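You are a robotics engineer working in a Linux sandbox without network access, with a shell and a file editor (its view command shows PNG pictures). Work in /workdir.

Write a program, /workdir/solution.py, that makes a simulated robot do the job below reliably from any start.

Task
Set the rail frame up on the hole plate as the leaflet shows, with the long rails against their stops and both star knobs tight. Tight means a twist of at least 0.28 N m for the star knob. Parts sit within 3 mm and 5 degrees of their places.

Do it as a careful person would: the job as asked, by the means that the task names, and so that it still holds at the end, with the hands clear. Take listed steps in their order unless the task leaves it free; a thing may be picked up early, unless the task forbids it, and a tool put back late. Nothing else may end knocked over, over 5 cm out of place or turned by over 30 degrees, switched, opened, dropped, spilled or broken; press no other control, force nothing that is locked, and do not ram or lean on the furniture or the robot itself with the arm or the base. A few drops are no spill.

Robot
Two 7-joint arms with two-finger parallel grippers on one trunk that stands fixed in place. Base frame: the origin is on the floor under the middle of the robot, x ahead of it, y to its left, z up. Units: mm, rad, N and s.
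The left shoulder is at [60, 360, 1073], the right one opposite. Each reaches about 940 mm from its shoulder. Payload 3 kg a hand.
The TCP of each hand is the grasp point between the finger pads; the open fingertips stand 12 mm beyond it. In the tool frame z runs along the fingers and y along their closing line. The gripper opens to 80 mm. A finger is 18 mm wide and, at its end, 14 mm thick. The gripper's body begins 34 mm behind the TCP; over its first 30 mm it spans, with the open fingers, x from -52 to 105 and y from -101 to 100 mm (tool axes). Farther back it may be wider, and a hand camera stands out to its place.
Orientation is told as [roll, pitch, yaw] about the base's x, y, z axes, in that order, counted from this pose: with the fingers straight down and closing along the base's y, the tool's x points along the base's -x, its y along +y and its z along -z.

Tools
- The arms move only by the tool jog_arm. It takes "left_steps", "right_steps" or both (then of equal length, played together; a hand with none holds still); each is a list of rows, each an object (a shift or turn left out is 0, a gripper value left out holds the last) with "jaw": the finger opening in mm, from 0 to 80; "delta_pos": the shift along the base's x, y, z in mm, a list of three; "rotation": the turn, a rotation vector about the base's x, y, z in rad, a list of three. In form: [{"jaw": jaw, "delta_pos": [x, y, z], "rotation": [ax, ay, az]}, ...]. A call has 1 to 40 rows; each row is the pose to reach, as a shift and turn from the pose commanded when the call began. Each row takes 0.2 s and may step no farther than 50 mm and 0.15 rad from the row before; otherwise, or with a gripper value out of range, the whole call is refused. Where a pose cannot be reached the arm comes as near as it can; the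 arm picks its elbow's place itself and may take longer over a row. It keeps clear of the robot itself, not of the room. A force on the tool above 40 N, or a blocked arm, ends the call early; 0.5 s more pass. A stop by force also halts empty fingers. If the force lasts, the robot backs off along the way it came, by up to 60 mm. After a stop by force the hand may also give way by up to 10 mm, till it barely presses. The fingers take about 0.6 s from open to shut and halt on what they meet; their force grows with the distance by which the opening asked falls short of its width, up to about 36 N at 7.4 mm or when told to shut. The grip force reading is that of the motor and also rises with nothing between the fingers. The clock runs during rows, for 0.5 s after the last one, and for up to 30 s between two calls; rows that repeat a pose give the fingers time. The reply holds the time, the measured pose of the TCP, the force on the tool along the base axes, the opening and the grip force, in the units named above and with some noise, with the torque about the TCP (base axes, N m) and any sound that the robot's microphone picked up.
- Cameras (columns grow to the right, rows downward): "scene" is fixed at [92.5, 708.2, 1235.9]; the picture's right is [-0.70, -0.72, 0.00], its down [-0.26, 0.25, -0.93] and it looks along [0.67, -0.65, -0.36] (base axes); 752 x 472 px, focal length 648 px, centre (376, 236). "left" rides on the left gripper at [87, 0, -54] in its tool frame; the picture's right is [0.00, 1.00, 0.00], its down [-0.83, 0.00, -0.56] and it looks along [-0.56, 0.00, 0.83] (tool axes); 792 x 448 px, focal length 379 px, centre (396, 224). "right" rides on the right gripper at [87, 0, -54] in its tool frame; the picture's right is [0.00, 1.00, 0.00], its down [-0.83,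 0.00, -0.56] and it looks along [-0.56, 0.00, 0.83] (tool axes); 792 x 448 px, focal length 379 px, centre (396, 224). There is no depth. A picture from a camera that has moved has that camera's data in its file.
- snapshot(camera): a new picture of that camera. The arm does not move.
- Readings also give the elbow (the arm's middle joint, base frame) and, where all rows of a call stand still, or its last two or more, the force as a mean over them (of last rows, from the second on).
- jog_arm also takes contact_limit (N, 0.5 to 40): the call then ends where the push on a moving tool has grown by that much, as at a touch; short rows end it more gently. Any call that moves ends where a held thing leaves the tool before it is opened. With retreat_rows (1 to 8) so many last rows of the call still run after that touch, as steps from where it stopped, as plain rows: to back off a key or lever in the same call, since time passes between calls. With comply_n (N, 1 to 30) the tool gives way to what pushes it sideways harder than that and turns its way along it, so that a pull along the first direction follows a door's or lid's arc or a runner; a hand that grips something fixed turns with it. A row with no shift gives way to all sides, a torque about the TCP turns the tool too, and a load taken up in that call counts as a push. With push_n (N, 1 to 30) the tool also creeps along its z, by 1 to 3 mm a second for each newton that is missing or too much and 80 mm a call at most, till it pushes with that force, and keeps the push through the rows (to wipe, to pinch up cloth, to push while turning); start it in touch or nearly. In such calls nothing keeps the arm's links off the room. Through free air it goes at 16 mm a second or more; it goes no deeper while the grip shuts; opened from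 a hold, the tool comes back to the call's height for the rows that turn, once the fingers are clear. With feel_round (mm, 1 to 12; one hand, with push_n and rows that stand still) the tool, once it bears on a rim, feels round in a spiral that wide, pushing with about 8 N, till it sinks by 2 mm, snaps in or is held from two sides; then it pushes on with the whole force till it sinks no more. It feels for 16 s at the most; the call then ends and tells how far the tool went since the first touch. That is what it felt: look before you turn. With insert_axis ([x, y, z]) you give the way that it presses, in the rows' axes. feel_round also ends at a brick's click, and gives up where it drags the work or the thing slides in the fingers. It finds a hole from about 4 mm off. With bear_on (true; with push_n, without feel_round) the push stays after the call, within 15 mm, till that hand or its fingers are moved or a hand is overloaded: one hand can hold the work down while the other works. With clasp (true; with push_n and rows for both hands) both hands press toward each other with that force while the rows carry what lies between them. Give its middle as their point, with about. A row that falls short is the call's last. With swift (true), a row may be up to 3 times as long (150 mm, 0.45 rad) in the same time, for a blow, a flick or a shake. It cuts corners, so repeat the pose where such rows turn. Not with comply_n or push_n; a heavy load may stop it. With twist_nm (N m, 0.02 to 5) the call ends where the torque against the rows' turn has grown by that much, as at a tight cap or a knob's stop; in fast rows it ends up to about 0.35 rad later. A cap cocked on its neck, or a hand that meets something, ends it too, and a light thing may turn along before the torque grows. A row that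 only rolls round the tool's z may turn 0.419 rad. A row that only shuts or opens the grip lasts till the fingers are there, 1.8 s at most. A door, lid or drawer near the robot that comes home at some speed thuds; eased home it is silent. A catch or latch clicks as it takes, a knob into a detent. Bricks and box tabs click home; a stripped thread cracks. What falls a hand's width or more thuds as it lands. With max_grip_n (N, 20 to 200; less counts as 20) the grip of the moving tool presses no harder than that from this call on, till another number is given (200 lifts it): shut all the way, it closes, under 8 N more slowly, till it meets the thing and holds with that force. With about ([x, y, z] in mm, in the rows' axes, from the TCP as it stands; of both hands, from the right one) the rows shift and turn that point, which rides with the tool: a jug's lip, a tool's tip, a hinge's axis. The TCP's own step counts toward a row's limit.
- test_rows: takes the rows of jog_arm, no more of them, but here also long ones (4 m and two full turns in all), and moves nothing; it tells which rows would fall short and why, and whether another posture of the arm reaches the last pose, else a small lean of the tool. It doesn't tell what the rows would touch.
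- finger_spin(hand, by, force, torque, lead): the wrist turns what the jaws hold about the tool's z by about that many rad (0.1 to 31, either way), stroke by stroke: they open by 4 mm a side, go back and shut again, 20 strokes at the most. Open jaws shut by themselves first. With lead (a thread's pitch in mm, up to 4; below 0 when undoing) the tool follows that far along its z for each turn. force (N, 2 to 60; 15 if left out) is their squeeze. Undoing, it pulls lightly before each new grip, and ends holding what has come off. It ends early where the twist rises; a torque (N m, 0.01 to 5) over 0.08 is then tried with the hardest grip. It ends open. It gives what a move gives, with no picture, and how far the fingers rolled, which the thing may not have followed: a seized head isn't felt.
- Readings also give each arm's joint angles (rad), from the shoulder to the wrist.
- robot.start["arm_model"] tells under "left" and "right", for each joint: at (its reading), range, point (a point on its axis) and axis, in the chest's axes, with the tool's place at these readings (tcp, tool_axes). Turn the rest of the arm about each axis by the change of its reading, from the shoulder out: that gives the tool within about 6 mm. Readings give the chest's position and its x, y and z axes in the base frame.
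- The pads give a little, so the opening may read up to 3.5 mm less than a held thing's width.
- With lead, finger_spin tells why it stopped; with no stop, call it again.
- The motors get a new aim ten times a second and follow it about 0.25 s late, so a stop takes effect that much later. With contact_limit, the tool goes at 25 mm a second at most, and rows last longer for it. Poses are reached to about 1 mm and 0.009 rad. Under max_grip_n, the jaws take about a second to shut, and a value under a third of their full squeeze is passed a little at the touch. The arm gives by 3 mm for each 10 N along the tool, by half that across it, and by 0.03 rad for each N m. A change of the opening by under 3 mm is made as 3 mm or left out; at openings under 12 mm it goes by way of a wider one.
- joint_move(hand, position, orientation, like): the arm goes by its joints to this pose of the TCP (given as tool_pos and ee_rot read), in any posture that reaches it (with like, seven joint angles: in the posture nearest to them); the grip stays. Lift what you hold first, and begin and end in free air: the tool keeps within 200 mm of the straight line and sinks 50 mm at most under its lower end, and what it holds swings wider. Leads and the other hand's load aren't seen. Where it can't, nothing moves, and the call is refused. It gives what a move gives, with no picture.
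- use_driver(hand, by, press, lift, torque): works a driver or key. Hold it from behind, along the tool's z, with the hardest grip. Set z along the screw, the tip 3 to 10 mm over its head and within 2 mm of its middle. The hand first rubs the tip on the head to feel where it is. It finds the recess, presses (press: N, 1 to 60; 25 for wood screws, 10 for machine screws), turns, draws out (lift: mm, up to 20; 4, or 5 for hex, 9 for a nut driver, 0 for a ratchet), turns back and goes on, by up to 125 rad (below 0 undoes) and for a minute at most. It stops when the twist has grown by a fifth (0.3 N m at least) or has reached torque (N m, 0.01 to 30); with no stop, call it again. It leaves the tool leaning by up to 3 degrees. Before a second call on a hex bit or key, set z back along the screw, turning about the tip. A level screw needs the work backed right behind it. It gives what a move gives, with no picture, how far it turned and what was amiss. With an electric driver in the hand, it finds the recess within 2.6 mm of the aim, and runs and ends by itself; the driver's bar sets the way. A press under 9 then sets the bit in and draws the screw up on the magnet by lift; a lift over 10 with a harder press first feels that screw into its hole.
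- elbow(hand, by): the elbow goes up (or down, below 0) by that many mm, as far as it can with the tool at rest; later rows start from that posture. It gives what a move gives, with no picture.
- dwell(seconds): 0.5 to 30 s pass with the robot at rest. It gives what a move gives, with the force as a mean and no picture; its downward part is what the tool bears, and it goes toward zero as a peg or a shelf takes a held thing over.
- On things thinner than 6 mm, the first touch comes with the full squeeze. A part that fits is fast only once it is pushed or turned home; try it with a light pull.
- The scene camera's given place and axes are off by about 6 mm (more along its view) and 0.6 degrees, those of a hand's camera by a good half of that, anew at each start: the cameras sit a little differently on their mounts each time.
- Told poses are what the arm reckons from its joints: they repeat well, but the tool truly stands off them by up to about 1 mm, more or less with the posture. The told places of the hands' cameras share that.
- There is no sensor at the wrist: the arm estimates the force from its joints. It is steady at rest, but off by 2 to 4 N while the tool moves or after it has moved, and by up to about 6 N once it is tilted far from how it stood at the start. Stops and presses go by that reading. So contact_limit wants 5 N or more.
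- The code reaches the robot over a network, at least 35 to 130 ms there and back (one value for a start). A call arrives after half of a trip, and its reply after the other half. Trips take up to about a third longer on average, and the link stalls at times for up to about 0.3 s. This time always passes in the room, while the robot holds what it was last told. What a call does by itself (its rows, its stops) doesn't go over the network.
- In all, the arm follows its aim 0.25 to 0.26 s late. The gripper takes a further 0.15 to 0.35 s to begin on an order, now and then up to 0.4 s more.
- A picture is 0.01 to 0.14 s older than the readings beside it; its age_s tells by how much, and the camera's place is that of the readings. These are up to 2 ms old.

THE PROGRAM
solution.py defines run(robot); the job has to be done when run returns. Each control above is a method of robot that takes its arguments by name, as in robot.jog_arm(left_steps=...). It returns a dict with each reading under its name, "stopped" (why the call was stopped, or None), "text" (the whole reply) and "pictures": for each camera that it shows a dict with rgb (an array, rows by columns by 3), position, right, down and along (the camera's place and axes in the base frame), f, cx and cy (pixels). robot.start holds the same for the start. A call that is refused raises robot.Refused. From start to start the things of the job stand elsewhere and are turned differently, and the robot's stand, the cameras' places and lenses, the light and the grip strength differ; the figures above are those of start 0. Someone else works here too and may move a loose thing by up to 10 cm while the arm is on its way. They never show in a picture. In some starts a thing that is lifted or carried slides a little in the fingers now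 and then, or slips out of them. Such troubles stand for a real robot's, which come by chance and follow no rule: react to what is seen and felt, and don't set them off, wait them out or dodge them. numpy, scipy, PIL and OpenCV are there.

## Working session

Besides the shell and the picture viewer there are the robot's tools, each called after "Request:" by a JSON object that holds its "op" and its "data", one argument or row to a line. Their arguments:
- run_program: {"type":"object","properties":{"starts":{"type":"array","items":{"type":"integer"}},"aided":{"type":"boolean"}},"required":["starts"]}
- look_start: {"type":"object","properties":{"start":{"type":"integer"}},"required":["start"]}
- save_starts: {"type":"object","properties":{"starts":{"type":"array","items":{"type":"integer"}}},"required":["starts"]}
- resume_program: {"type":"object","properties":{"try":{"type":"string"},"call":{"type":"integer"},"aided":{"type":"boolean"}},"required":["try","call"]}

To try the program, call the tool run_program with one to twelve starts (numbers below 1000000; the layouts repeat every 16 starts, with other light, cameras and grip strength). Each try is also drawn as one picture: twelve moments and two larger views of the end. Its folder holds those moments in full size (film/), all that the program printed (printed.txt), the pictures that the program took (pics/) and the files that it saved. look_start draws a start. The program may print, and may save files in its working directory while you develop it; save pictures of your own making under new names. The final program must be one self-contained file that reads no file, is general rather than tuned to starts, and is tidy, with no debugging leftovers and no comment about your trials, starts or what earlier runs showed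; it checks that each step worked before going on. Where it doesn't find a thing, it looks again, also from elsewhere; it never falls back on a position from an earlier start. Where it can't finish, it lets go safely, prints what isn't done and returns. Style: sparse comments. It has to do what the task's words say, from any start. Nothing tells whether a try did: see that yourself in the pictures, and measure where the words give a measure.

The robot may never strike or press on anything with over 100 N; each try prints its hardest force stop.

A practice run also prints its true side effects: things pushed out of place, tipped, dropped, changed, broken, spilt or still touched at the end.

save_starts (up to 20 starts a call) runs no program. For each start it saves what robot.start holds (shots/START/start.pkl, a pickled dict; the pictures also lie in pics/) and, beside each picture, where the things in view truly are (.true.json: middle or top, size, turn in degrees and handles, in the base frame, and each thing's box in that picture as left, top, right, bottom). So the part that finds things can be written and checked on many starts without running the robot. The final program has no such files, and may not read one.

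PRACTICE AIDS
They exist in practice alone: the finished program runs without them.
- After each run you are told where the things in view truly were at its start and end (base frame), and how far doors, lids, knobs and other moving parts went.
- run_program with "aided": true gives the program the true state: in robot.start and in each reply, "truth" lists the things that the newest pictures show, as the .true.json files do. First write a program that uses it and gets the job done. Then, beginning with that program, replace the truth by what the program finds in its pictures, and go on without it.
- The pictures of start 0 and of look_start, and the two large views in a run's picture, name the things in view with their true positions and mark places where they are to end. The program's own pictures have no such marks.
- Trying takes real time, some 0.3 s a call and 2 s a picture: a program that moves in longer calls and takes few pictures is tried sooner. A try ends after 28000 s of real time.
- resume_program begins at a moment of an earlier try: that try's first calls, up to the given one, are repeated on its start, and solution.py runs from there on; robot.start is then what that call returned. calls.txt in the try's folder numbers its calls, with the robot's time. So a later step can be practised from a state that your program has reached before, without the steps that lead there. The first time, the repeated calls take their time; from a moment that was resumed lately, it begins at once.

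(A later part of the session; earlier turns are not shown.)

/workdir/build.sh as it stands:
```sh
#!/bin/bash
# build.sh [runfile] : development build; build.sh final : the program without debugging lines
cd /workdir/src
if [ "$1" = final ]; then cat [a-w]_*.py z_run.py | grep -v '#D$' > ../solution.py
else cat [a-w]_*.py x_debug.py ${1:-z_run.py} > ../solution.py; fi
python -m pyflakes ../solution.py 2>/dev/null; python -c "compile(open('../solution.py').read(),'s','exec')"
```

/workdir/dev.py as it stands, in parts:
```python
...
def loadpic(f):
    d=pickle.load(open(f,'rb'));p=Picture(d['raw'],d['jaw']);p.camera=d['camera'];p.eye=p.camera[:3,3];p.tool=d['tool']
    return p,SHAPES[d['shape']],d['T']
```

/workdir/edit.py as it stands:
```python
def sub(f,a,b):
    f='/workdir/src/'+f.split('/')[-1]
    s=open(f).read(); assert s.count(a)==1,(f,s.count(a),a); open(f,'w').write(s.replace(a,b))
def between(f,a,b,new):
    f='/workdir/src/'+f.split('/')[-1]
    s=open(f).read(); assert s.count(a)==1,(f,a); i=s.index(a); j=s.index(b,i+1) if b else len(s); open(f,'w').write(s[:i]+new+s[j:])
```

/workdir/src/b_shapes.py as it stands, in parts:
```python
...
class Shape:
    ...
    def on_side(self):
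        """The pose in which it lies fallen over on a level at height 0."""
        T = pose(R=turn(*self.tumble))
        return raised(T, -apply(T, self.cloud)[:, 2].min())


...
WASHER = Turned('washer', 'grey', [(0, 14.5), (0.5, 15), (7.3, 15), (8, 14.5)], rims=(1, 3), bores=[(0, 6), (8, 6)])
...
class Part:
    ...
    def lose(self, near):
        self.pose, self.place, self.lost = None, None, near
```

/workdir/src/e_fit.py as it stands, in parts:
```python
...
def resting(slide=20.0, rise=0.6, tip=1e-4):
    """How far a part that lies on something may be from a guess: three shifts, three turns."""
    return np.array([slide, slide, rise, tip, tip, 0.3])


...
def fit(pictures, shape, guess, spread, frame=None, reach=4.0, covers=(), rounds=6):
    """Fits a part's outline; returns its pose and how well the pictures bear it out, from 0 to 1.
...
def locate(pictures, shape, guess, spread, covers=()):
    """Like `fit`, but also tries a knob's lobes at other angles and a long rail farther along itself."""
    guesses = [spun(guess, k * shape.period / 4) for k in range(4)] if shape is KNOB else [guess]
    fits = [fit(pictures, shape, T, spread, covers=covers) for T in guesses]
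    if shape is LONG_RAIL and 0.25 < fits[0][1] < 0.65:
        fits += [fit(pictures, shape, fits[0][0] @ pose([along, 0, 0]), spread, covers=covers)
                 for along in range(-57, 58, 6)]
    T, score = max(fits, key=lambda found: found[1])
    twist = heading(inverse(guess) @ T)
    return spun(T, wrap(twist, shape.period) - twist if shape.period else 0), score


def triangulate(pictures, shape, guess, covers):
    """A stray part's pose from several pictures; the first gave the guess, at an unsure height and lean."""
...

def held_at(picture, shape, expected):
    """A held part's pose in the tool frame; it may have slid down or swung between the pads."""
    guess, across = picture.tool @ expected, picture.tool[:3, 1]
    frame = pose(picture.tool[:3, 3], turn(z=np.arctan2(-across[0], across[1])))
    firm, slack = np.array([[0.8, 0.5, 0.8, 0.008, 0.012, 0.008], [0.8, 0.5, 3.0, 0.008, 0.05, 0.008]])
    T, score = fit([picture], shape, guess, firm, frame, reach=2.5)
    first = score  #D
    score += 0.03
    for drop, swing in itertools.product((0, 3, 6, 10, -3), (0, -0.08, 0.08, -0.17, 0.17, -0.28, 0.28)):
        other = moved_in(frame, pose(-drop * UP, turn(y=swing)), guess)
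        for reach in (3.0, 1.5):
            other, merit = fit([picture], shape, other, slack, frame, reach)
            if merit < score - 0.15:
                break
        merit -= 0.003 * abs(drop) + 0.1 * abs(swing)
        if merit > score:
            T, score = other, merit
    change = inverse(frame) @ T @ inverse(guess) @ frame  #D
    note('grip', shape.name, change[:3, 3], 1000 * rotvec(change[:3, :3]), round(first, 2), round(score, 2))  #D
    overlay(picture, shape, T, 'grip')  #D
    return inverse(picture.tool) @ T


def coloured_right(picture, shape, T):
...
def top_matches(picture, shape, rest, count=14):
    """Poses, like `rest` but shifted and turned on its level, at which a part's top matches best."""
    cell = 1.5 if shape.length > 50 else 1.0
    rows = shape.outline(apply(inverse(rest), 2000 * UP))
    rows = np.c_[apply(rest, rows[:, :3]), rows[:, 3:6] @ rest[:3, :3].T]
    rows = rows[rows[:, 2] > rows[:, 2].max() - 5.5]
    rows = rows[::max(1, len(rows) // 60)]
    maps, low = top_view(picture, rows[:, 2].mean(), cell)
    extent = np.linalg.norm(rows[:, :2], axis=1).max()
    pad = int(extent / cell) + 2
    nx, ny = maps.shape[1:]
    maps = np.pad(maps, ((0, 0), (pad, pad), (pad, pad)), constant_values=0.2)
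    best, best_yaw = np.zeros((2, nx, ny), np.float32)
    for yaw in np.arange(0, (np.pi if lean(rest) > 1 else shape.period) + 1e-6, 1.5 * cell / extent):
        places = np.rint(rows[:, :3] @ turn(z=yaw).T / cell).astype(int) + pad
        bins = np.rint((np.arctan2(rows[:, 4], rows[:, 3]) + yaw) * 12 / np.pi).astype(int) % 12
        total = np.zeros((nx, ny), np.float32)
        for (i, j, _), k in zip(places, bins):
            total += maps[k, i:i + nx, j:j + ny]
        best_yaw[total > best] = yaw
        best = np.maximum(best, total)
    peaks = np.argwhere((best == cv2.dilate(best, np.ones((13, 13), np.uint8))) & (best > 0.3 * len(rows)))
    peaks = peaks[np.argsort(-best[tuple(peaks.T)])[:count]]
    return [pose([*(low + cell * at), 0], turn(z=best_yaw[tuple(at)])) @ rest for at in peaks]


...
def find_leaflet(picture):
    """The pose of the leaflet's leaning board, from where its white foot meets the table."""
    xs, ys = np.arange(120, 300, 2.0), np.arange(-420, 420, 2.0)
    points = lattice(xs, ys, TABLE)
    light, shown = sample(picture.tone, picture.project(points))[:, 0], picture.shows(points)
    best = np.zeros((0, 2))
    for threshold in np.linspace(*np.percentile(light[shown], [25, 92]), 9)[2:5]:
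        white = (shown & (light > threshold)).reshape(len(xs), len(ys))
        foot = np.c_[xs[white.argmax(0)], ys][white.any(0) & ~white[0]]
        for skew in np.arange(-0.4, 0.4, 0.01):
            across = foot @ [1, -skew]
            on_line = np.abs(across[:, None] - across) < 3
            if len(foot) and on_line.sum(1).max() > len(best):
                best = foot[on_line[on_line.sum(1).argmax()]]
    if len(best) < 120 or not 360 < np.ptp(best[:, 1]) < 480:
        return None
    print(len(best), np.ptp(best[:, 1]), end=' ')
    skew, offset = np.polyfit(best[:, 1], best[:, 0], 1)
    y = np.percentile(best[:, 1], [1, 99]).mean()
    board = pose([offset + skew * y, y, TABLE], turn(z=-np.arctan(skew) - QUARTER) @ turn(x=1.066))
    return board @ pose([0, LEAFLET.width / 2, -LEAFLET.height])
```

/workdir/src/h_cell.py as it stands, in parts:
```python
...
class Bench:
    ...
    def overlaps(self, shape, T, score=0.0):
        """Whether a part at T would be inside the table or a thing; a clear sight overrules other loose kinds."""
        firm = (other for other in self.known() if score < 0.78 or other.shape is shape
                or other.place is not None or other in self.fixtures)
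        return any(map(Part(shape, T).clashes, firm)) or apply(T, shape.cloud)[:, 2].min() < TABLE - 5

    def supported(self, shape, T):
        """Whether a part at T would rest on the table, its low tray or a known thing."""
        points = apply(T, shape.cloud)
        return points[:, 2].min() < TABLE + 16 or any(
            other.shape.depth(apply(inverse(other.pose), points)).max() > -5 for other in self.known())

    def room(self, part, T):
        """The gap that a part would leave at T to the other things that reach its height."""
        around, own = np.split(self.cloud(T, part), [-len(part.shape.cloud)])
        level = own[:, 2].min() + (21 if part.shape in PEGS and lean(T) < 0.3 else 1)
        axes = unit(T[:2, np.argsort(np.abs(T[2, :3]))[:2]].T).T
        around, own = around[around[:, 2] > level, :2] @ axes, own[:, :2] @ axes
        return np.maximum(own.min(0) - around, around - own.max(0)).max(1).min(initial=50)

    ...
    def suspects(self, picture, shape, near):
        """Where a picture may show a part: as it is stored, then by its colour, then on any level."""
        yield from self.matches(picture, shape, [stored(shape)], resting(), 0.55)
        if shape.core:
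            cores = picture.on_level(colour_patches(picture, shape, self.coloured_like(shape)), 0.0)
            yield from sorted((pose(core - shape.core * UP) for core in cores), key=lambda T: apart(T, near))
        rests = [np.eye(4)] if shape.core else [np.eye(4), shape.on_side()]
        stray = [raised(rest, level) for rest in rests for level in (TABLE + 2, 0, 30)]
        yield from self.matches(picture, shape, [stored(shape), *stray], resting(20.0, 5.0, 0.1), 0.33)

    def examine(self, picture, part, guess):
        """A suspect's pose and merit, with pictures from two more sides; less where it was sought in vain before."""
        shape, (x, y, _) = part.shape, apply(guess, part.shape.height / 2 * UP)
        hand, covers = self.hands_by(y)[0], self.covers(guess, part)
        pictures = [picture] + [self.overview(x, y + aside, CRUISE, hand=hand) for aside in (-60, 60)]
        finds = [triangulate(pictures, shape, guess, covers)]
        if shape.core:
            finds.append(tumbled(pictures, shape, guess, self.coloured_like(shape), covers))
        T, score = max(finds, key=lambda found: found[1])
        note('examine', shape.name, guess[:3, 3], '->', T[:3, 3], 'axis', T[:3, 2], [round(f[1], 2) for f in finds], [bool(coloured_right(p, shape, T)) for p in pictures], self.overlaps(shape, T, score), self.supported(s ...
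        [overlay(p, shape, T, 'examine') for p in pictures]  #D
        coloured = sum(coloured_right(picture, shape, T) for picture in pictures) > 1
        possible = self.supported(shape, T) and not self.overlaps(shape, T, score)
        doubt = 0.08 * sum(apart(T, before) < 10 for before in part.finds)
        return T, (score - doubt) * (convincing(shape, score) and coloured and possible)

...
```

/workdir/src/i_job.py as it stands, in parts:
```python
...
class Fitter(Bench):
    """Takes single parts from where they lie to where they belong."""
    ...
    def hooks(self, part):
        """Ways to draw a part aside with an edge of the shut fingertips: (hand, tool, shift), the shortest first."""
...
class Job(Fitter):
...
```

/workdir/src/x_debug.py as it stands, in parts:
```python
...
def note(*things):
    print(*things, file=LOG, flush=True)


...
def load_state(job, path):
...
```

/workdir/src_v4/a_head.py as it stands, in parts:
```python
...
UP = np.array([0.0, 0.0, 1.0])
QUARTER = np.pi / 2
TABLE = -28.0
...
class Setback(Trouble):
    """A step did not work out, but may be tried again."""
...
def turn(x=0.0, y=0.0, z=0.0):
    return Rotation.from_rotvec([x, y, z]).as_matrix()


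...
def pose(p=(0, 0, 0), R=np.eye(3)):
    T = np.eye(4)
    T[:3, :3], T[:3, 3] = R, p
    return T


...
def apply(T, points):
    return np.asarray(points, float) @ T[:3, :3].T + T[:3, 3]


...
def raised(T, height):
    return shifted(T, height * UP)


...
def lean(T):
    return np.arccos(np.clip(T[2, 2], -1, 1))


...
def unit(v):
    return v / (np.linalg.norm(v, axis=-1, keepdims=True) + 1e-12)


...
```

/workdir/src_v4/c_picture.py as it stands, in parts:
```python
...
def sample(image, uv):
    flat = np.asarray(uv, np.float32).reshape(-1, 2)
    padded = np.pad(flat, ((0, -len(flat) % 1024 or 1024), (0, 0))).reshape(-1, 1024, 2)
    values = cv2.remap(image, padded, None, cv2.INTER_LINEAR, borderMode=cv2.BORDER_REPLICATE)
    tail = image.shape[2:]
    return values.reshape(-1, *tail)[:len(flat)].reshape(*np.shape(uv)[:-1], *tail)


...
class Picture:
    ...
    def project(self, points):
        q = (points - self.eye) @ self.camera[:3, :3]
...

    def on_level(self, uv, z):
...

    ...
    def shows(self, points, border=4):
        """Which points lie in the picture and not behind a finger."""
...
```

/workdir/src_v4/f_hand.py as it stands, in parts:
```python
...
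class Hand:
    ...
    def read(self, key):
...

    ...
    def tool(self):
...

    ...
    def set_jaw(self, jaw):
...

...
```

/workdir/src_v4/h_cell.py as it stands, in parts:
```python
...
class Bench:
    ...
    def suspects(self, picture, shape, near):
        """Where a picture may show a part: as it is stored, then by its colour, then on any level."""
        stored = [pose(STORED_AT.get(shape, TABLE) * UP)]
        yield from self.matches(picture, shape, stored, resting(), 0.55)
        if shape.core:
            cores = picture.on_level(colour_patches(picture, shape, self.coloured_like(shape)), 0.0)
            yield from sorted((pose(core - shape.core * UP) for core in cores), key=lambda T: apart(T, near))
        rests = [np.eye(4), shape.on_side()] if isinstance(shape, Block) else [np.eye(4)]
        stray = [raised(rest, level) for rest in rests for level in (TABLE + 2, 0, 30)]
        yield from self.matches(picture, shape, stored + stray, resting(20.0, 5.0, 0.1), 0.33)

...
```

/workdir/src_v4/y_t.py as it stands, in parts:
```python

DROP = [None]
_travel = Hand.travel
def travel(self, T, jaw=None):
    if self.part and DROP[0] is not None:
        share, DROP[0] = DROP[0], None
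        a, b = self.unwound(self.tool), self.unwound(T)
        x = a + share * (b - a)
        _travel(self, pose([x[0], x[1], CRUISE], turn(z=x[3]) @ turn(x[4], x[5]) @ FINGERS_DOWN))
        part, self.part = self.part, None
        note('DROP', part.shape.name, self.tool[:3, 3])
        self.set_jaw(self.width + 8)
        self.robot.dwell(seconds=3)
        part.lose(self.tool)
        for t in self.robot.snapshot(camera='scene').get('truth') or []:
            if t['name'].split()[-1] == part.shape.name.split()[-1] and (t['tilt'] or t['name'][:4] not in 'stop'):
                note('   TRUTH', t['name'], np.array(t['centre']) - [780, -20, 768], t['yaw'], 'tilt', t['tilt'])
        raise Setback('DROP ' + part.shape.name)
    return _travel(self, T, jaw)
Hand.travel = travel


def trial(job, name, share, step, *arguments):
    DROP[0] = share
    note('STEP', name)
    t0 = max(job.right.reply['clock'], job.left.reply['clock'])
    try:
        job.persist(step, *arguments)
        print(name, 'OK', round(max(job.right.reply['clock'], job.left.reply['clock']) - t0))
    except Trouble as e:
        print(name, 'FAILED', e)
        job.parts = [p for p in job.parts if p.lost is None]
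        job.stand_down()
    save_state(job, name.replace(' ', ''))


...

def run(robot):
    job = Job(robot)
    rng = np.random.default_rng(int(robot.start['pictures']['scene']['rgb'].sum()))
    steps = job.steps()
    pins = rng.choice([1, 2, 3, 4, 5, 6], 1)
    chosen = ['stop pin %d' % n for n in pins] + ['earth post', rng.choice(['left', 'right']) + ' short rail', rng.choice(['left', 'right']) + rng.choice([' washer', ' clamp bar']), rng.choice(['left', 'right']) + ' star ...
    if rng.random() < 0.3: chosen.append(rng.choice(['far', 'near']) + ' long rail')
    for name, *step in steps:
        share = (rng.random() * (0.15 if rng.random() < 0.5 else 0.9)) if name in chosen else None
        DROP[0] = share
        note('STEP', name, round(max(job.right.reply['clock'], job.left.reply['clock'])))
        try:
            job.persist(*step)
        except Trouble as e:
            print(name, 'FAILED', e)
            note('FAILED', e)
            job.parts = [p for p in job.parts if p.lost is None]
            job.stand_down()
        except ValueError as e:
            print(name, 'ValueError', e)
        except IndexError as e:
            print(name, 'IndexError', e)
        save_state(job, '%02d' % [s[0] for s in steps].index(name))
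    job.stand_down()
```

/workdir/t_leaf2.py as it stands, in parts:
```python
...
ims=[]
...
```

View /workdir/tmp/s.png

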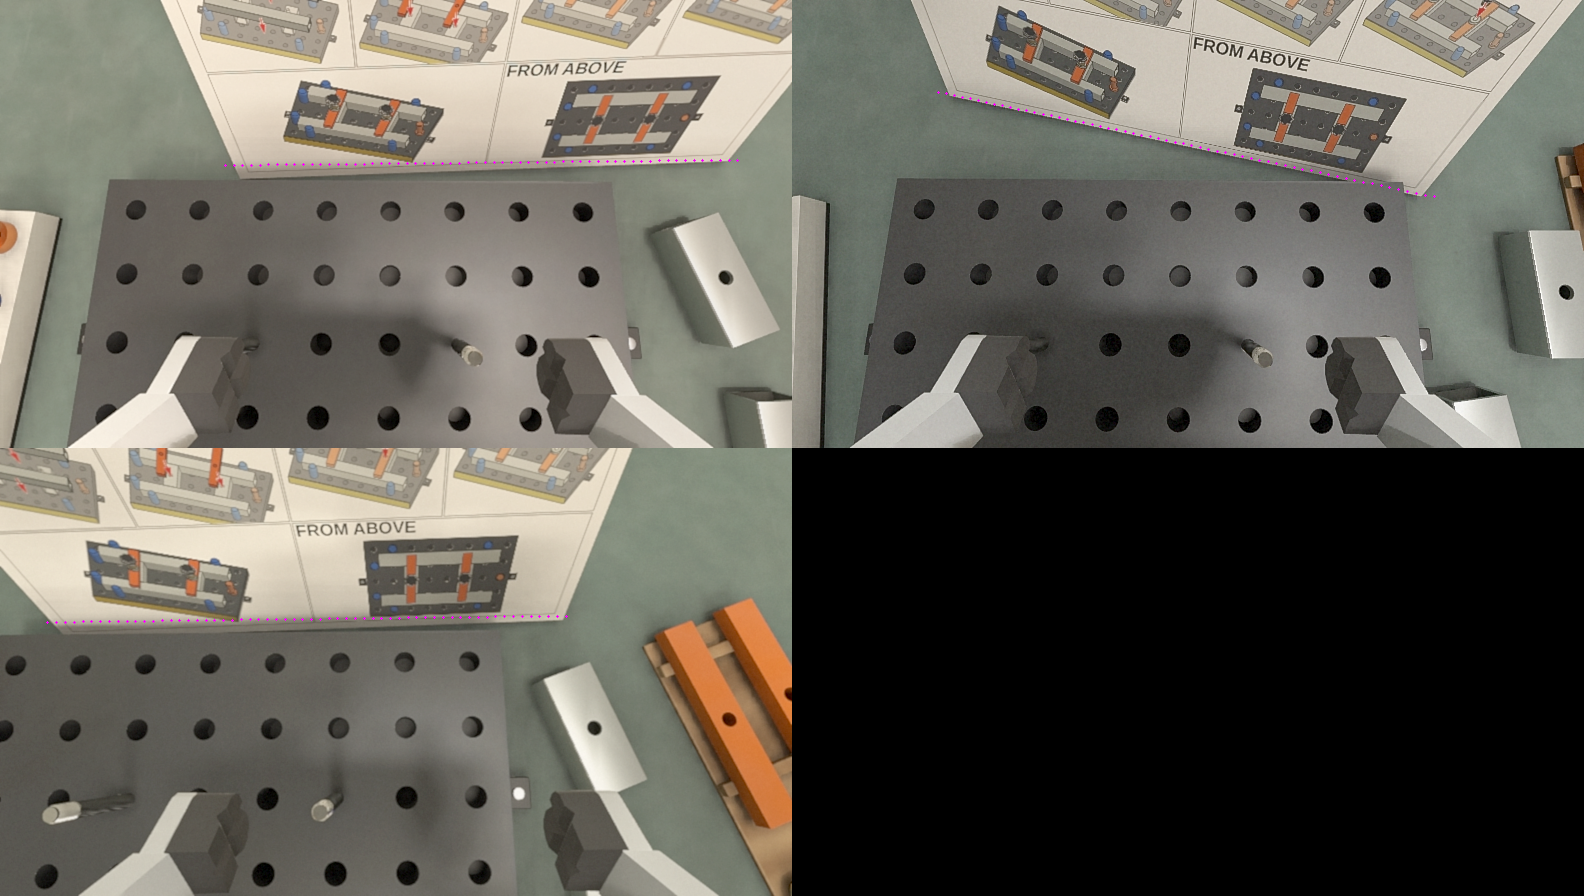

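```bash
cd /workdir && python - <<'E'
from edit import *
between('e_fit.py', "    light, shown = sample(picture.tone", "    skew, offset = np.polyfit", '''    light = np.where(picture.shows(points), sample(picture.tone, picture.project(points))[:, 0], np.nan)
    light = light.reshape(len(xs), len(ys))
    rise = (light[4:] - light[:-4] > 0.2) & (light[4:] > np.nanpercentile(light, 92) - 0.6)
    foot = np.c_[xs[rise.argmax(0) + 3], ys][rise.any(0)]
    best = foot[:0]
    for skew in np.arange(-0.4, 0.4, 0.01):
        across = foot @ [1, -skew]
        on_line = np.abs(across[:, None] - across) < 3
        if len(foot) and on_line.sum(1).max() > len(best):
            best = foot[on_line[on_line.sum(1).argmax()]]
    print(len(best), np.ptp(best[:, 1]), end=' ')
    if len(best) < 120:
        return None
''')
E
python t_leaf2.py | sed 's/array//;s/np.float64//'
```

```text
217 434.0 020_start320 0 (([ 148., -105.,  -28.]), (0.018))
217 432.0 019_start208 0 (([ 145., -104.,  -28.]), (0.028))
216 430.0 020_start321 1 (([167., -53., -28.]), (-0.09))
216 430.0 019_start209 1 (([168., -53., -28.]), (-0.09))
215 428.0 013_start193 1 (([167., -52., -28.]), (-0.092))
168 424.0 020_start322 2 (([166., -26., -28.]), (-0.205))
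180 424.0 019_start210 2 (([167., -24., -28.]), (-0.209))
137 528.0 020_start323 3 (([149., -53., -28.]), (-0.082))
215 428.0 020_start324 4 (([182., -68., -28.]), (-0.151))
215 428.0 019_start212 4 (([183., -66., -28.]), (-0.153))
214 426.0 013_start196 4 (([183., -67., -28.]), (-0.152))
217 432.0 020_start325 5 (([185., -32., -28.]), (-0.043))
217 432.0 019_start213 5 (([185., -32., -28.]), (-0.044))
217 432.0 013_start197 5 (([185., -32., -28.]), (-0.043))
216 430.0 020_start326 6 (([230., -23., -28.]), (0.043))
217 432.0 019_start214 6 (([230., -24., -28.]), (0.043))
215 430.0 013_start198 6 (([231., -25., -28.]), (0.045))
203 404.0 020_start327 7 (([180., 116., -28.]), (0.019))
198 394.0 019_start215 7 (([180., 111., -28.]), (0.019))
205 408.0 013_start199 7 (([179., 118., -28.]), (0.018))
214 426.0 020_start328 8 (([199.,  35., -28.]), (0.156))
215 428.0 013_start200 8 (([199.,  34., -28.]), (0.156))
216 430.0 020_start329 9 (([167.,  13., -28.]), (0.036))
217 432.0 019_start217 9 (([167.,  14., -28.]), (0.036))
213 424.0 020_start330 10 (([198.,  76., -28.]), (-0.187))
213 424.0 019_start218 10 (([199.,  78., -28.]), (-0.187))
214 426.0 013_start202 10 (([198.,  77., -28.]), (-0.187))
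216 430.0 020_start331 11 (([187.,  57., -28.]), (-0.05))
216 430.0 019_start219 11 (([187.,  55., -28.]), (-0.049))
216 430.0 013_start203 11 (([186.,  57., -28.]), (-0.051))
212 422.0 013_start204 12 (([164.,  79., -28.]), (0.197))
215 428.0 019_start221 13 (([208., -82., -28.]), (-0.136))
212 428.0 013_start205 13 (([209., -82., -28.]), (-0.136))
215 428.0 013_start206 14 (([238., -50., -28.]), (0.013))
142 588.0 019_start223 15 (([144., -31., -28.]), (0.016))
166 440.0 013_start207 15 (([142., -46., -28.]), (0.0))
```

View /workdir/tmp/s.png

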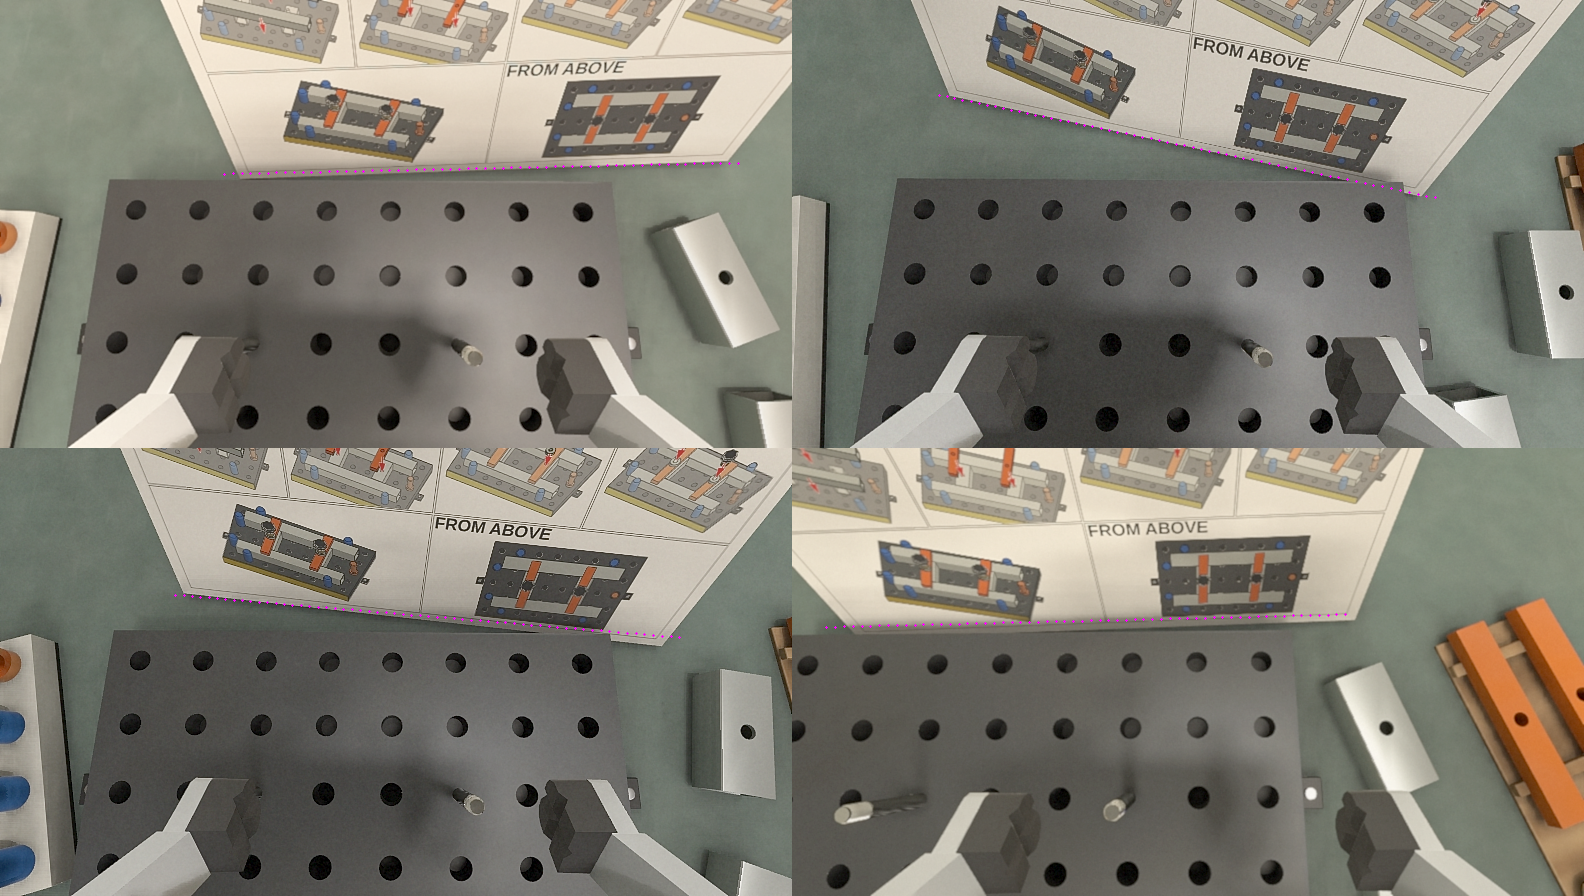

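```bash
cd /workdir && python - <<'E'
from edit import *
sub('e_fit.py', "    print(len(best), np.ptp(best[:, 1]), end=' ')\n    if len(best) < 120:", "    if len(best) < 110:")
sub('e_fit.py', "[1, 99]).mean()", "[3, 97]).mean()")
E
cat > t_edge.py <<'E'
from t_case import *
class Rb: start={}
exec(open('src/x_debug.py').read().split('def load_state')[1].join(['def load_state','']))
job=Job(Rb);load_state(job,'runs/020_start325/state_15.pkl')
part=[p for p in job.parts if p.shape is WASHER and p.place is None][0];near=part.pose;part.lose(near)
P=[loadpic('runs/020_start325/o%03d_examine_washer.pkl'%n)[0] for n in (39,40,41)]
ims=[]
for n in (39,48,60,63,69):
    p=loadpic('runs/020_start325/o%03d_examine_washer.pkl'%n)[0];t0=time.time()
    S=list(job.suspects(p,WASHER,near))
    print(n,round(time.time()-t0),[(T[:3,3].round(),round(lean(T),1)) for T in S[:5]])
    if n==39: G=S[0]
T,s=triangulate(P,WASHER,G,[]);print(T[:3,3],T[:3,2],s,job.overlaps(WASHER,T),job.supported(WASHER,T),[coloured_right(p,WASHER,T) for p in P])
part.pose=T
for h in (job.left,job.right): h.plate=pose([780,-20,768])
H=list(job.hooks(part));print(len(H),max(H,key=lambda hook: abs(unit(hook[2]) @ T[:3, 2]).round(1))[1:])
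E
python t_edge.py | sed 's/array//g;s/np.float64//g'
```

```text
39 1 [(([ 31., -48.,  45.]), (1.5)), (([ -30., -103.,   45.]), (1.6)), (([-93.,  93.,  15.]), (1.7)), (([ -73., -255.,  -28.]), (0.0)), (([ -20., -103.,   45.]), (1.6))]
48 1 [(([190.,  40.,  46.]), (1.8)), (([ 80., -81.,  46.]), (1.6)), (([80., 62., 45.]), (1.6)), (([ 88., -81.,  46.]), (1.5)), (([ 183., -162.,  -12.]), (1.3))]
60 1 [(([-29., -53.,  45.]), (1.7)), (([-16., -53.,  45.]), (1.7)), (([-31., -58.,  16.]), (1.7)), (([ -73., -258.,  -18.]), (0.1)), (([ -74., -263.,  -24.]), (0.0))]
63 1 [(([-29., -53.,  45.]), (1.7)), (([-16., -53.,  45.]), (1.7)), (([-31., -58.,  16.]), (1.7)), (([ -73., -258.,  -18.]), (0.1)), (([ -74., -263.,  -24.]), (0.0))]
69 1 [(([80., 73., 45.]), (1.6)), (([ 79., -73.,  44.]), (1.6)), (([88., 69., 46.]), (1.5)), (([ 88., -67.,  44.]), (1.5)), (([ 183., -112.,  -12.]), (1.7))]
[ 33.04 -50.57  50.83] [ 0.95 -0.    0.3 ] 0.6903506397379239 False True [np.True_, False, False]
14 (([[ -0.87,  -0.45,   0.22,  15.4 ],
       [ -0.43,   0.9 ,   0.11, -61.26],
       [ -0.25,   0.  ,  -0.97,  73.07],
       [  0.  ,   0.  ,   0.  ,   1.  ]]), ([17.9 ,  8.91, -0.  ]))
```

```bash
cd /workdir && python - <<'E'
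from edit import *
sub('h_cell.py', "rests = [np.eye(4)] if shape.core else [np.eye(4), shape.on_side()]", "rests = [np.eye(4), shape.on_side()] if isinstance(shape, Block) else [np.eye(4)]")
sub('e_fit.py', "(np.pi if lean(rest) > 1 else shape.period)", "shape.period")
sub('e_fit.py', "def held_at(picture, shape, expected):", '''def on_edge(pictures, shape, guess):
    """The pose of a washer that stands on its edge, on the table or the plate, near a guess."""
    seen = pictures[0].project(apply(guess, [shape.height / 2 * UP]))
    middles = [pictures[0].on_level(seen, level + shape.width / 2)[0] for level in (TABLE, 0)]
    guesses = [pose(middle, turn(z=yaw) @ turn(y=QUARTER)) @ pose(-shape.height / 2 * UP)
               for middle in middles for yaw in np.arange(0, np.pi, 0.26)]
    return max((fit(pictures, shape, T, resting(8.0, 1.0), reach=7.0) for T in guesses), key=lambda found: found[1])


def held_at(picture, shape, expected):''')
E
cat > t_edge.py <<'E'
from t_case import *
class Rb: start={}
exec(open('src/x_debug.py').read().split('def load_state')[1].join(['def load_state','']))
job=Job(Rb);load_state(job,'runs/020_start325/state_15.pkl')
part=[p for p in job.parts if p.shape is WASHER and p.place is None][0];near=part.pose;part.lose(near)
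L=open('runs/020_start325/log.txt').read().split('\n');out=[]
for i,l in enumerate(L):
    if l.startswith('examine washer'):
        g=np.array(l.split('[')[1].split(']')[0].split(),float)
        P=[loadpic('runs/020_start325/%s.pkl'%L[i+k].strip())[0] for k in (1,2,3)]
        T,s=on_edge(P,WASHER,pose(g));T0=loadpic('runs/020_start325/%s.pkl'%L[i+1].strip())[2]
        out.append((round(s,2),str(g.round()),str(T[:3,3].round()),str(T[:3,2].round(1)),bool(job.overlaps(WASHER,T)),bool(job.supported(WASHER,T)),round(job.room(part,T)),sum(coloured_right(p,WASHER,T) for p in P),'| flat',bool(job.overlaps(WASHER,T0)),bool(job.supported(WASHER,T0)),bool(job.overlaps(WASHER,raised(pose(g),4)))))
for o in sorted(out,reverse=True)[:46]: print(*o)
print(len(out),sum(not o[-3] and o[-2] and not o[-1] for o in out))
E
python t_edge.py
```

```text
0.66 [ -62. -241.   -0.] [ -74. -261.  -13.] [0.1 1.  0. ] False True 46 3 | flat False False False
0.62 [ -74. -263.  -24.] [ -74. -261.  -14.] [0.1 1.  0. ] False True 46 3 | flat False True False
0.59 [ -70. -273.   -1.] [ -73. -262.  -13.] [0.1 1.  0. ] False True 46 3 | flat False True False
0.59 [ -69. -273.    0.] [ -73. -261.  -13.] [0.1 1.  0. ] False True 46 3 | flat False False False
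0.58 [ -74. -263.  -24.] [ -73. -261.  -13.] [0.1 1.  0. ] False True 46 3 | flat False True False
0.57 [ -71. -263.  -26.] [ -73. -261.  -14.] [0.1 1.  0. ] False True 46 3 | flat False True False
0.57 [ -70. -272.   -1.] [ -73. -261.  -13.] [0.1 1.  0. ] False True 47 3 | flat False False False
0.55 [ -79. -273.   -1.] [ -73. -261.  -13.] [0.1 1.  0. ] False True 46 3 | flat False True False
0.53 [ -84. -296.   29.] [ -73. -262.  -13.] [ 0.1  1.  -0. ] False True 46 3 | flat False False False
0.52 [ -78. -273.   -1.] [ -73. -261.  -13.] [0.1 1.  0. ] False True 47 3 | flat False False False
0.42 [ -68. -253.  -26.] [ -71. -261.  -13.] [0.2 1.  0. ] False True 45 3 | flat True True False
0.39 [ -72. -255.  -27.] [ -74. -258.  -13.] [0.4 0.9 0. ] False True 36 3 | flat False True False
0.38 [ -71. -252.  -20.] [ -74. -258.  -13.] [0.4 0.9 0. ] False True 36 3 | flat False True False
0.36 [ -73. -255.  -28.] [ -74. -258.  -13.] [0.4 0.9 0. ] False True 35 3 | flat True True False
0.35 [ -79. -236.    1.] [ -74. -259.  -13.] [0.4 0.9 0. ] False True 37 3 | flat False True False
0.34 [   1. -212.  -27.] [   4. -211.  -13.] [ 1.  0. -0.] False True -3 3 | flat True True False
0.33 [209.  32. -27.] [204.  30. -13.] [0.9 0.3 0. ] True True -3 3 | flat True True True
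0.33 [198.  36.  30.] [199.  34.  15.] [ 0.9  0.4 -0. ] False True -4 3 | flat False False False
0.33 [ -67. -253.  -26.] [ -71. -262.  -13.] [0.2 1.  0. ] False True 46 3 | flat True True False
0.32 [223.  17. -26.] [211.  25.  15.] [ 1.  -0.2 -0. ] True True -4 2 | flat True True True
0.32 [ 206. -161.  -18.] [ 206. -163.  -13.] [ 0.3  0.9 -0. ] True True -4 2 | flat True True True
0.32 [ 198. -163.  -19.] [ 198. -165.  -13.] [0. 1. 0.] True True -3 3 | flat True True True
0.32 [ -79. -237.   -0.] [ -74. -258.  -13.] [0.4 0.9 0. ] False True 37 3 | flat False True False
0.32 [ -79. -236.    0.] [ -73. -258.  -13.] [-0.2  1.  -0. ] False True 41 3 | flat False True False
0.32 [ -79. -236.    0.] [ -72. -257.  -13.] [-0.2  1.   0. ] False True 39 3 | flat False True False
0.32 [ -73. -257.  -26.] [ -73. -254.  -13.] [0.1 1.  0. ] False True 40 3 | flat True True False
0.31 [213.  28. -26.] [205.  30. -13.] [ 0.9  0.4 -0. ] True True -4 3 | flat True True True
0.31 [210.  31. -17.] [206.  30. -13.] [ 0.9  0.4 -0. ] True True -3 3 | flat True True True
0.31 [ 202. -102.   -0.] [ 195. -102.   15.] [1.  0.1 0. ] False True -2 3 | flat True True True
0.31 [ 200. -164.  -25.] [ 199. -165.  -13.] [0. 1. 0.] True True -3 3 | flat True True True
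0.31 [ 200. -163.  -26.] [ 198. -165.  -13.] [0. 1. 0.] True True -3 3 | flat True True True
0.31 [ 198. -163.  -19.] [ 199. -165.  -13.] [0. 1. 0.] True True -3 3 | flat True True True
0.31 [ -71. -252.  -19.] [ -71. -257.  -13.] [-0.3  1.   0. ] False True 38 3 | flat False True False
0.3 [219. 106.   0.] [220. 101.  15.] [-0.7  0.7  0. ] True True -3 3 | flat True True True
0.3 [191.  33.  31.] [213.  38. -13.] [-0.6  0.8 -0. ] True True -4 3 | flat False False False
0.3 [ -69. -233.   -0.] [ -69. -254.  -13.] [-0.2  1.  -0. ] False True 37 3 | flat False True False
0.3 [  -1. -212.  -19.] [   1. -215.  -13.] [-0.7  0.7 -0. ] False True 1 3 | flat True True False
0.3 [  -0. -212.  -18.] [   1. -215.  -13.] [-0.7  0.7 -0. ] False True 1 3 | flat True True False
0.3 [   1. -212.  -26.] [   1. -215.  -13.] [-0.7  0.7 -0. ] False True 1 3 | flat True True False
0.29 [219.  96.  30.] [233. 104. -13.] [0.7 0.8 0. ] True True -4 3 | flat True True False
0.29 [213.  28. -26.] [206.  30. -13.] [ 0.9  0.4 -0. ] True True -3 3 | flat True True True
0.29 [204. -90. -27.] [205. -94. -13.] [-0.8  0.5 -0. ] True True -4 3 | flat True True True
0.29 [199.  47.  -0.] [205.  24. -12.] [0.5 0.9 0. ] True True -4 3 | flat False True False
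0.29 [193. -93.   0.] [ 196. -100.  -13.] [ 1.   0.2 -0. ] True True -4 2 | flat False True False
0.29 [ 202. -101.   -0.] [ 195. -102.   15.] [ 1.   0.1 -0. ] False True -2 3 | flat True True True
0.29 [ 202. -101.   -0.] [ 195. -102.   14.] [1.  0.1 0. ] False True -2 3 | flat True True True
86 27
```

```bash
cd /workdir && python - <<'E'
from edit import *
between('e_fit.py', "    guesses = [pose(middle, turn(z=yaw) @ turn(y=QUARTER))", "def held_at", '''    guesses = [pose(middle, turn(z=yaw) @ turn(y=QUARTER)) @ pose((aside - shape.height / 2) * UP)
               for middle in middles for yaw in np.arange(0, np.pi, 0.35) for aside in (0, -6, 6)]
    return max((fit(pictures, shape, T, resting(8.0, 1.0), reach=5.0) for T in guesses), key=lambda found: found[1])


''')
sub('h_cell.py', '''        T, score = max(finds, key''', '''        elif shape is WASHER:
            finds.append(on_edge(pictures, shape, guess))
        T, score = max(finds, key''')
E
time python t_edge.py | cut -c1-100 | head -36
```

```text
0.67 [ -62. -241.   -0.] [ -74. -261.  -13.] [0.1 1.  0. ] False True 46 3 | flat False False False
0.66 [ -73. -255.  -28.] [ -73. -261.  -13.] [0.1 1.  0. ] False True 46 3 | flat True True False
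0.65 [ -79. -236.    0.] [ -73. -261.  -14.] [0.1 1.  0. ] False True 46 3 | flat False True False
0.65 [ -73. -257.  -27.] [ -73. -261.  -13.] [0.1 1.  0. ] False True 46 3 | flat True True False
0.65 [ -72. -249.  -19.] [ -74. -261.  -14.] [0.1 1.  0. ] False True 46 3 | flat False True False
0.63 [ -79. -236.    1.] [ -73. -261.  -13.] [0.1 1.  0. ] False True 46 3 | flat False True False
0.63 [ -72. -250.  -18.] [ -74. -261.  -13.] [0.1 1.  0. ] False True 46 3 | flat False True False
0.62 [ -74. -263.  -24.] [ -74. -261.  -14.] [0.1 1.  0. ] False True 46 3 | flat False True False
0.61 [ -79. -237.   -0.] [ -73. -261.  -13.] [0.1 1.  0. ] False True 46 3 | flat False True False
0.6 [ -79. -236.    0.] [ -73. -261.  -14.] [0.1 1.  0. ] False True 46 3 | flat False True False
0.6 [ -71. -252.  -20.] [ -74. -261.  -13.] [0.1 1.  0. ] False True 46 3 | flat False True False
0.59 [ -73. -257.  -26.] [ -73. -261.  -13.] [0.1 1.  0. ] False True 46 3 | flat True True False
0.59 [ -72. -255.  -27.] [ -73. -261.  -13.] [0.1 1.  0. ] False True 46 3 | flat False True False
0.59 [ -70. -273.   -1.] [ -73. -262.  -13.] [0.1 1.  0. ] False True 46 3 | flat False True False
0.59 [ -69. -273.    0.] [ -73. -261.  -13.] [0.1 1.  0. ] False True 46 3 | flat False False False
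0.58 [ -74. -263.  -24.] [ -73. -261.  -13.] [0.1 1.  0. ] False True 46 3 | flat False True False
0.57 [ -71. -263.  -26.] [ -73. -261.  -14.] [0.1 1.  0. ] False True 46 3 | flat False True False
0.57 [ -71. -252.  -19.] [ -73. -261.  -13.] [0.1 1.  0. ] False True 45 3 | flat False True False
0.57 [ -70. -272.   -1.] [ -73. -261.  -13.] [0.1 1.  0. ] False True 47 3 | flat False False False
0.54 [ -84. -296.   29.] [ -73. -262.  -13.] [ 0.1  1.  -0. ] False True 46 3 | flat False False Fal
0.54 [ -79. -273.   -1.] [ -73. -261.  -13.] [0.1 1.  0. ] False True 46 3 | flat False True False
0.52 [ -78. -273.   -1.] [ -73. -261.  -13.] [0.1 1.  0. ] False True 47 3 | flat False False False
0.38 [ -69. -234.   -1.] [ -74. -259.  -13.] [0.4 0.9 0. ] False True 37 3 | flat False True False
0.37 [ -70. -234.   -1.] [ -74. -259.  -13.] [0.3 0.9 0. ] False True 36 3 | flat False False False
0.37 [ -68. -253.  -26.] [ -72. -261.  -13.] [0.1 1.  0. ] False True 46 3 | flat True True False
0.36 [213.  28. -26.] [189.  33.  15.] [0.8 0.7 0. ] False False 3 3 | flat True True True
0.36 [ -70. -234.   -1.] [ -74. -259.  -13.] [0.3 0.9 0. ] False True 36 3 | flat False True False
0.36 [ -69. -233.   -0.] [ -74. -258.  -13.] [0.4 0.9 0. ] False True 37 3 | flat False True False
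0.35 [219. 106.   0.] [216. 106.  15.] [-0.7  0.7 -0. ] False True -3 2 | flat True True True
0.34 [223.  17. -26.] [213.  33.  15.] [0.5 0.9 0. ] True True -3 2 | flat True True True
0.34 [209.  32. -27.] [209.  31. -13.] [ 1.   0.2 -0. ] True True -3 3 | flat True True True
0.34 [191.  33.  31.] [200.  37.  15.] [0.8 0.5 0. ] False True -2 3 | flat False False False
0.34 [   3. -214.  -18.] [   4. -210.  -13.] [1. 0. 0.] False True -3 3 | flat True True False
0.34 [   1. -212.  -27.] [   4. -211.  -13.] [1. 0. 0.] False True -3 3 | flat True True False
0.33 [198.  36.  30.] [200.  34.  15.] [0.9 0.4 0. ] False True -4 3 | flat False False False
0.33 [ 206. -161.  -18.] [ 206. -163.  -13.] [ 0.3  0.9 -0. ] True True -4 2 | flat True True True
real	1m30.572s
user	1m30.574s
sys	0m0.190s
```

```bash
cd /workdir && python - <<'E'
s=open('src/y_t.py').read()
a=s.index('DROP = [None]');b=s.index('def trial(')
s=s[:a]+'''DROP = [None]
_carry = Fitter.carry
def carry(self, hand, T):
    if DROP[0] is None:
        return _carry(self, hand, T)
    share, DROP[0] = DROP[0], None
    def move(*poses, **options):
        del hand.move
        hand.move(*poses[:max(1, int(share * len(poses)))])
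        part, hand.part = hand.part, None
        note('DROP', part.shape.name, hand.tool[:3, 3])
        hand.set_jaw(hand.width + 8)
        hand.robot.dwell(seconds=2)
        part.lose(hand.tool)
        for t in hand.robot.snapshot(camera='scene').get('truth') or []:
            if t['name'].split()[-1] == part.shape.name.split()[-1] and (t['tilt'] or t['name'][:4] not in 'stop'):
                note('   TRUTH', t['name'], np.array(t['centre']) - [780, -20, 768], t['yaw'], 'tilt', t['tilt'])
        raise Setback('DROP ' + part.shape.name)
    hand.move = move
    return _carry(self, hand, T)
Fitter.carry = carry


'''+s[s.index('def run(robot):'):]
s=s.replace("share = (rng.random() * (0.15 if rng.random() < 0.5 else 0.9))","share = (rng.random() * (0.3 if rng.random() < 0.4 else 0.9))")
s=s.replace("rng.choice(['left', 'right']) + rng.choice([' washer', ' clamp bar'])","rng.choice(['left', 'right']) + ' washer', rng.choice(['left', 'right']) + ' clamp bar'")
s=s.replace("""        except ValueError as e:
            print(name, 'ValueError', e)
        except IndexError as e:
            print(name, 'IndexError', e)
""","""        except Exception as e:
            import traceback
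            print(name, 'EXC', repr(e)); note('EXC', traceback.format_exc())
""")
open('src/y_t.py','w').write(s)
E
./build.sh y_t.py
```

```text
(no output)
```

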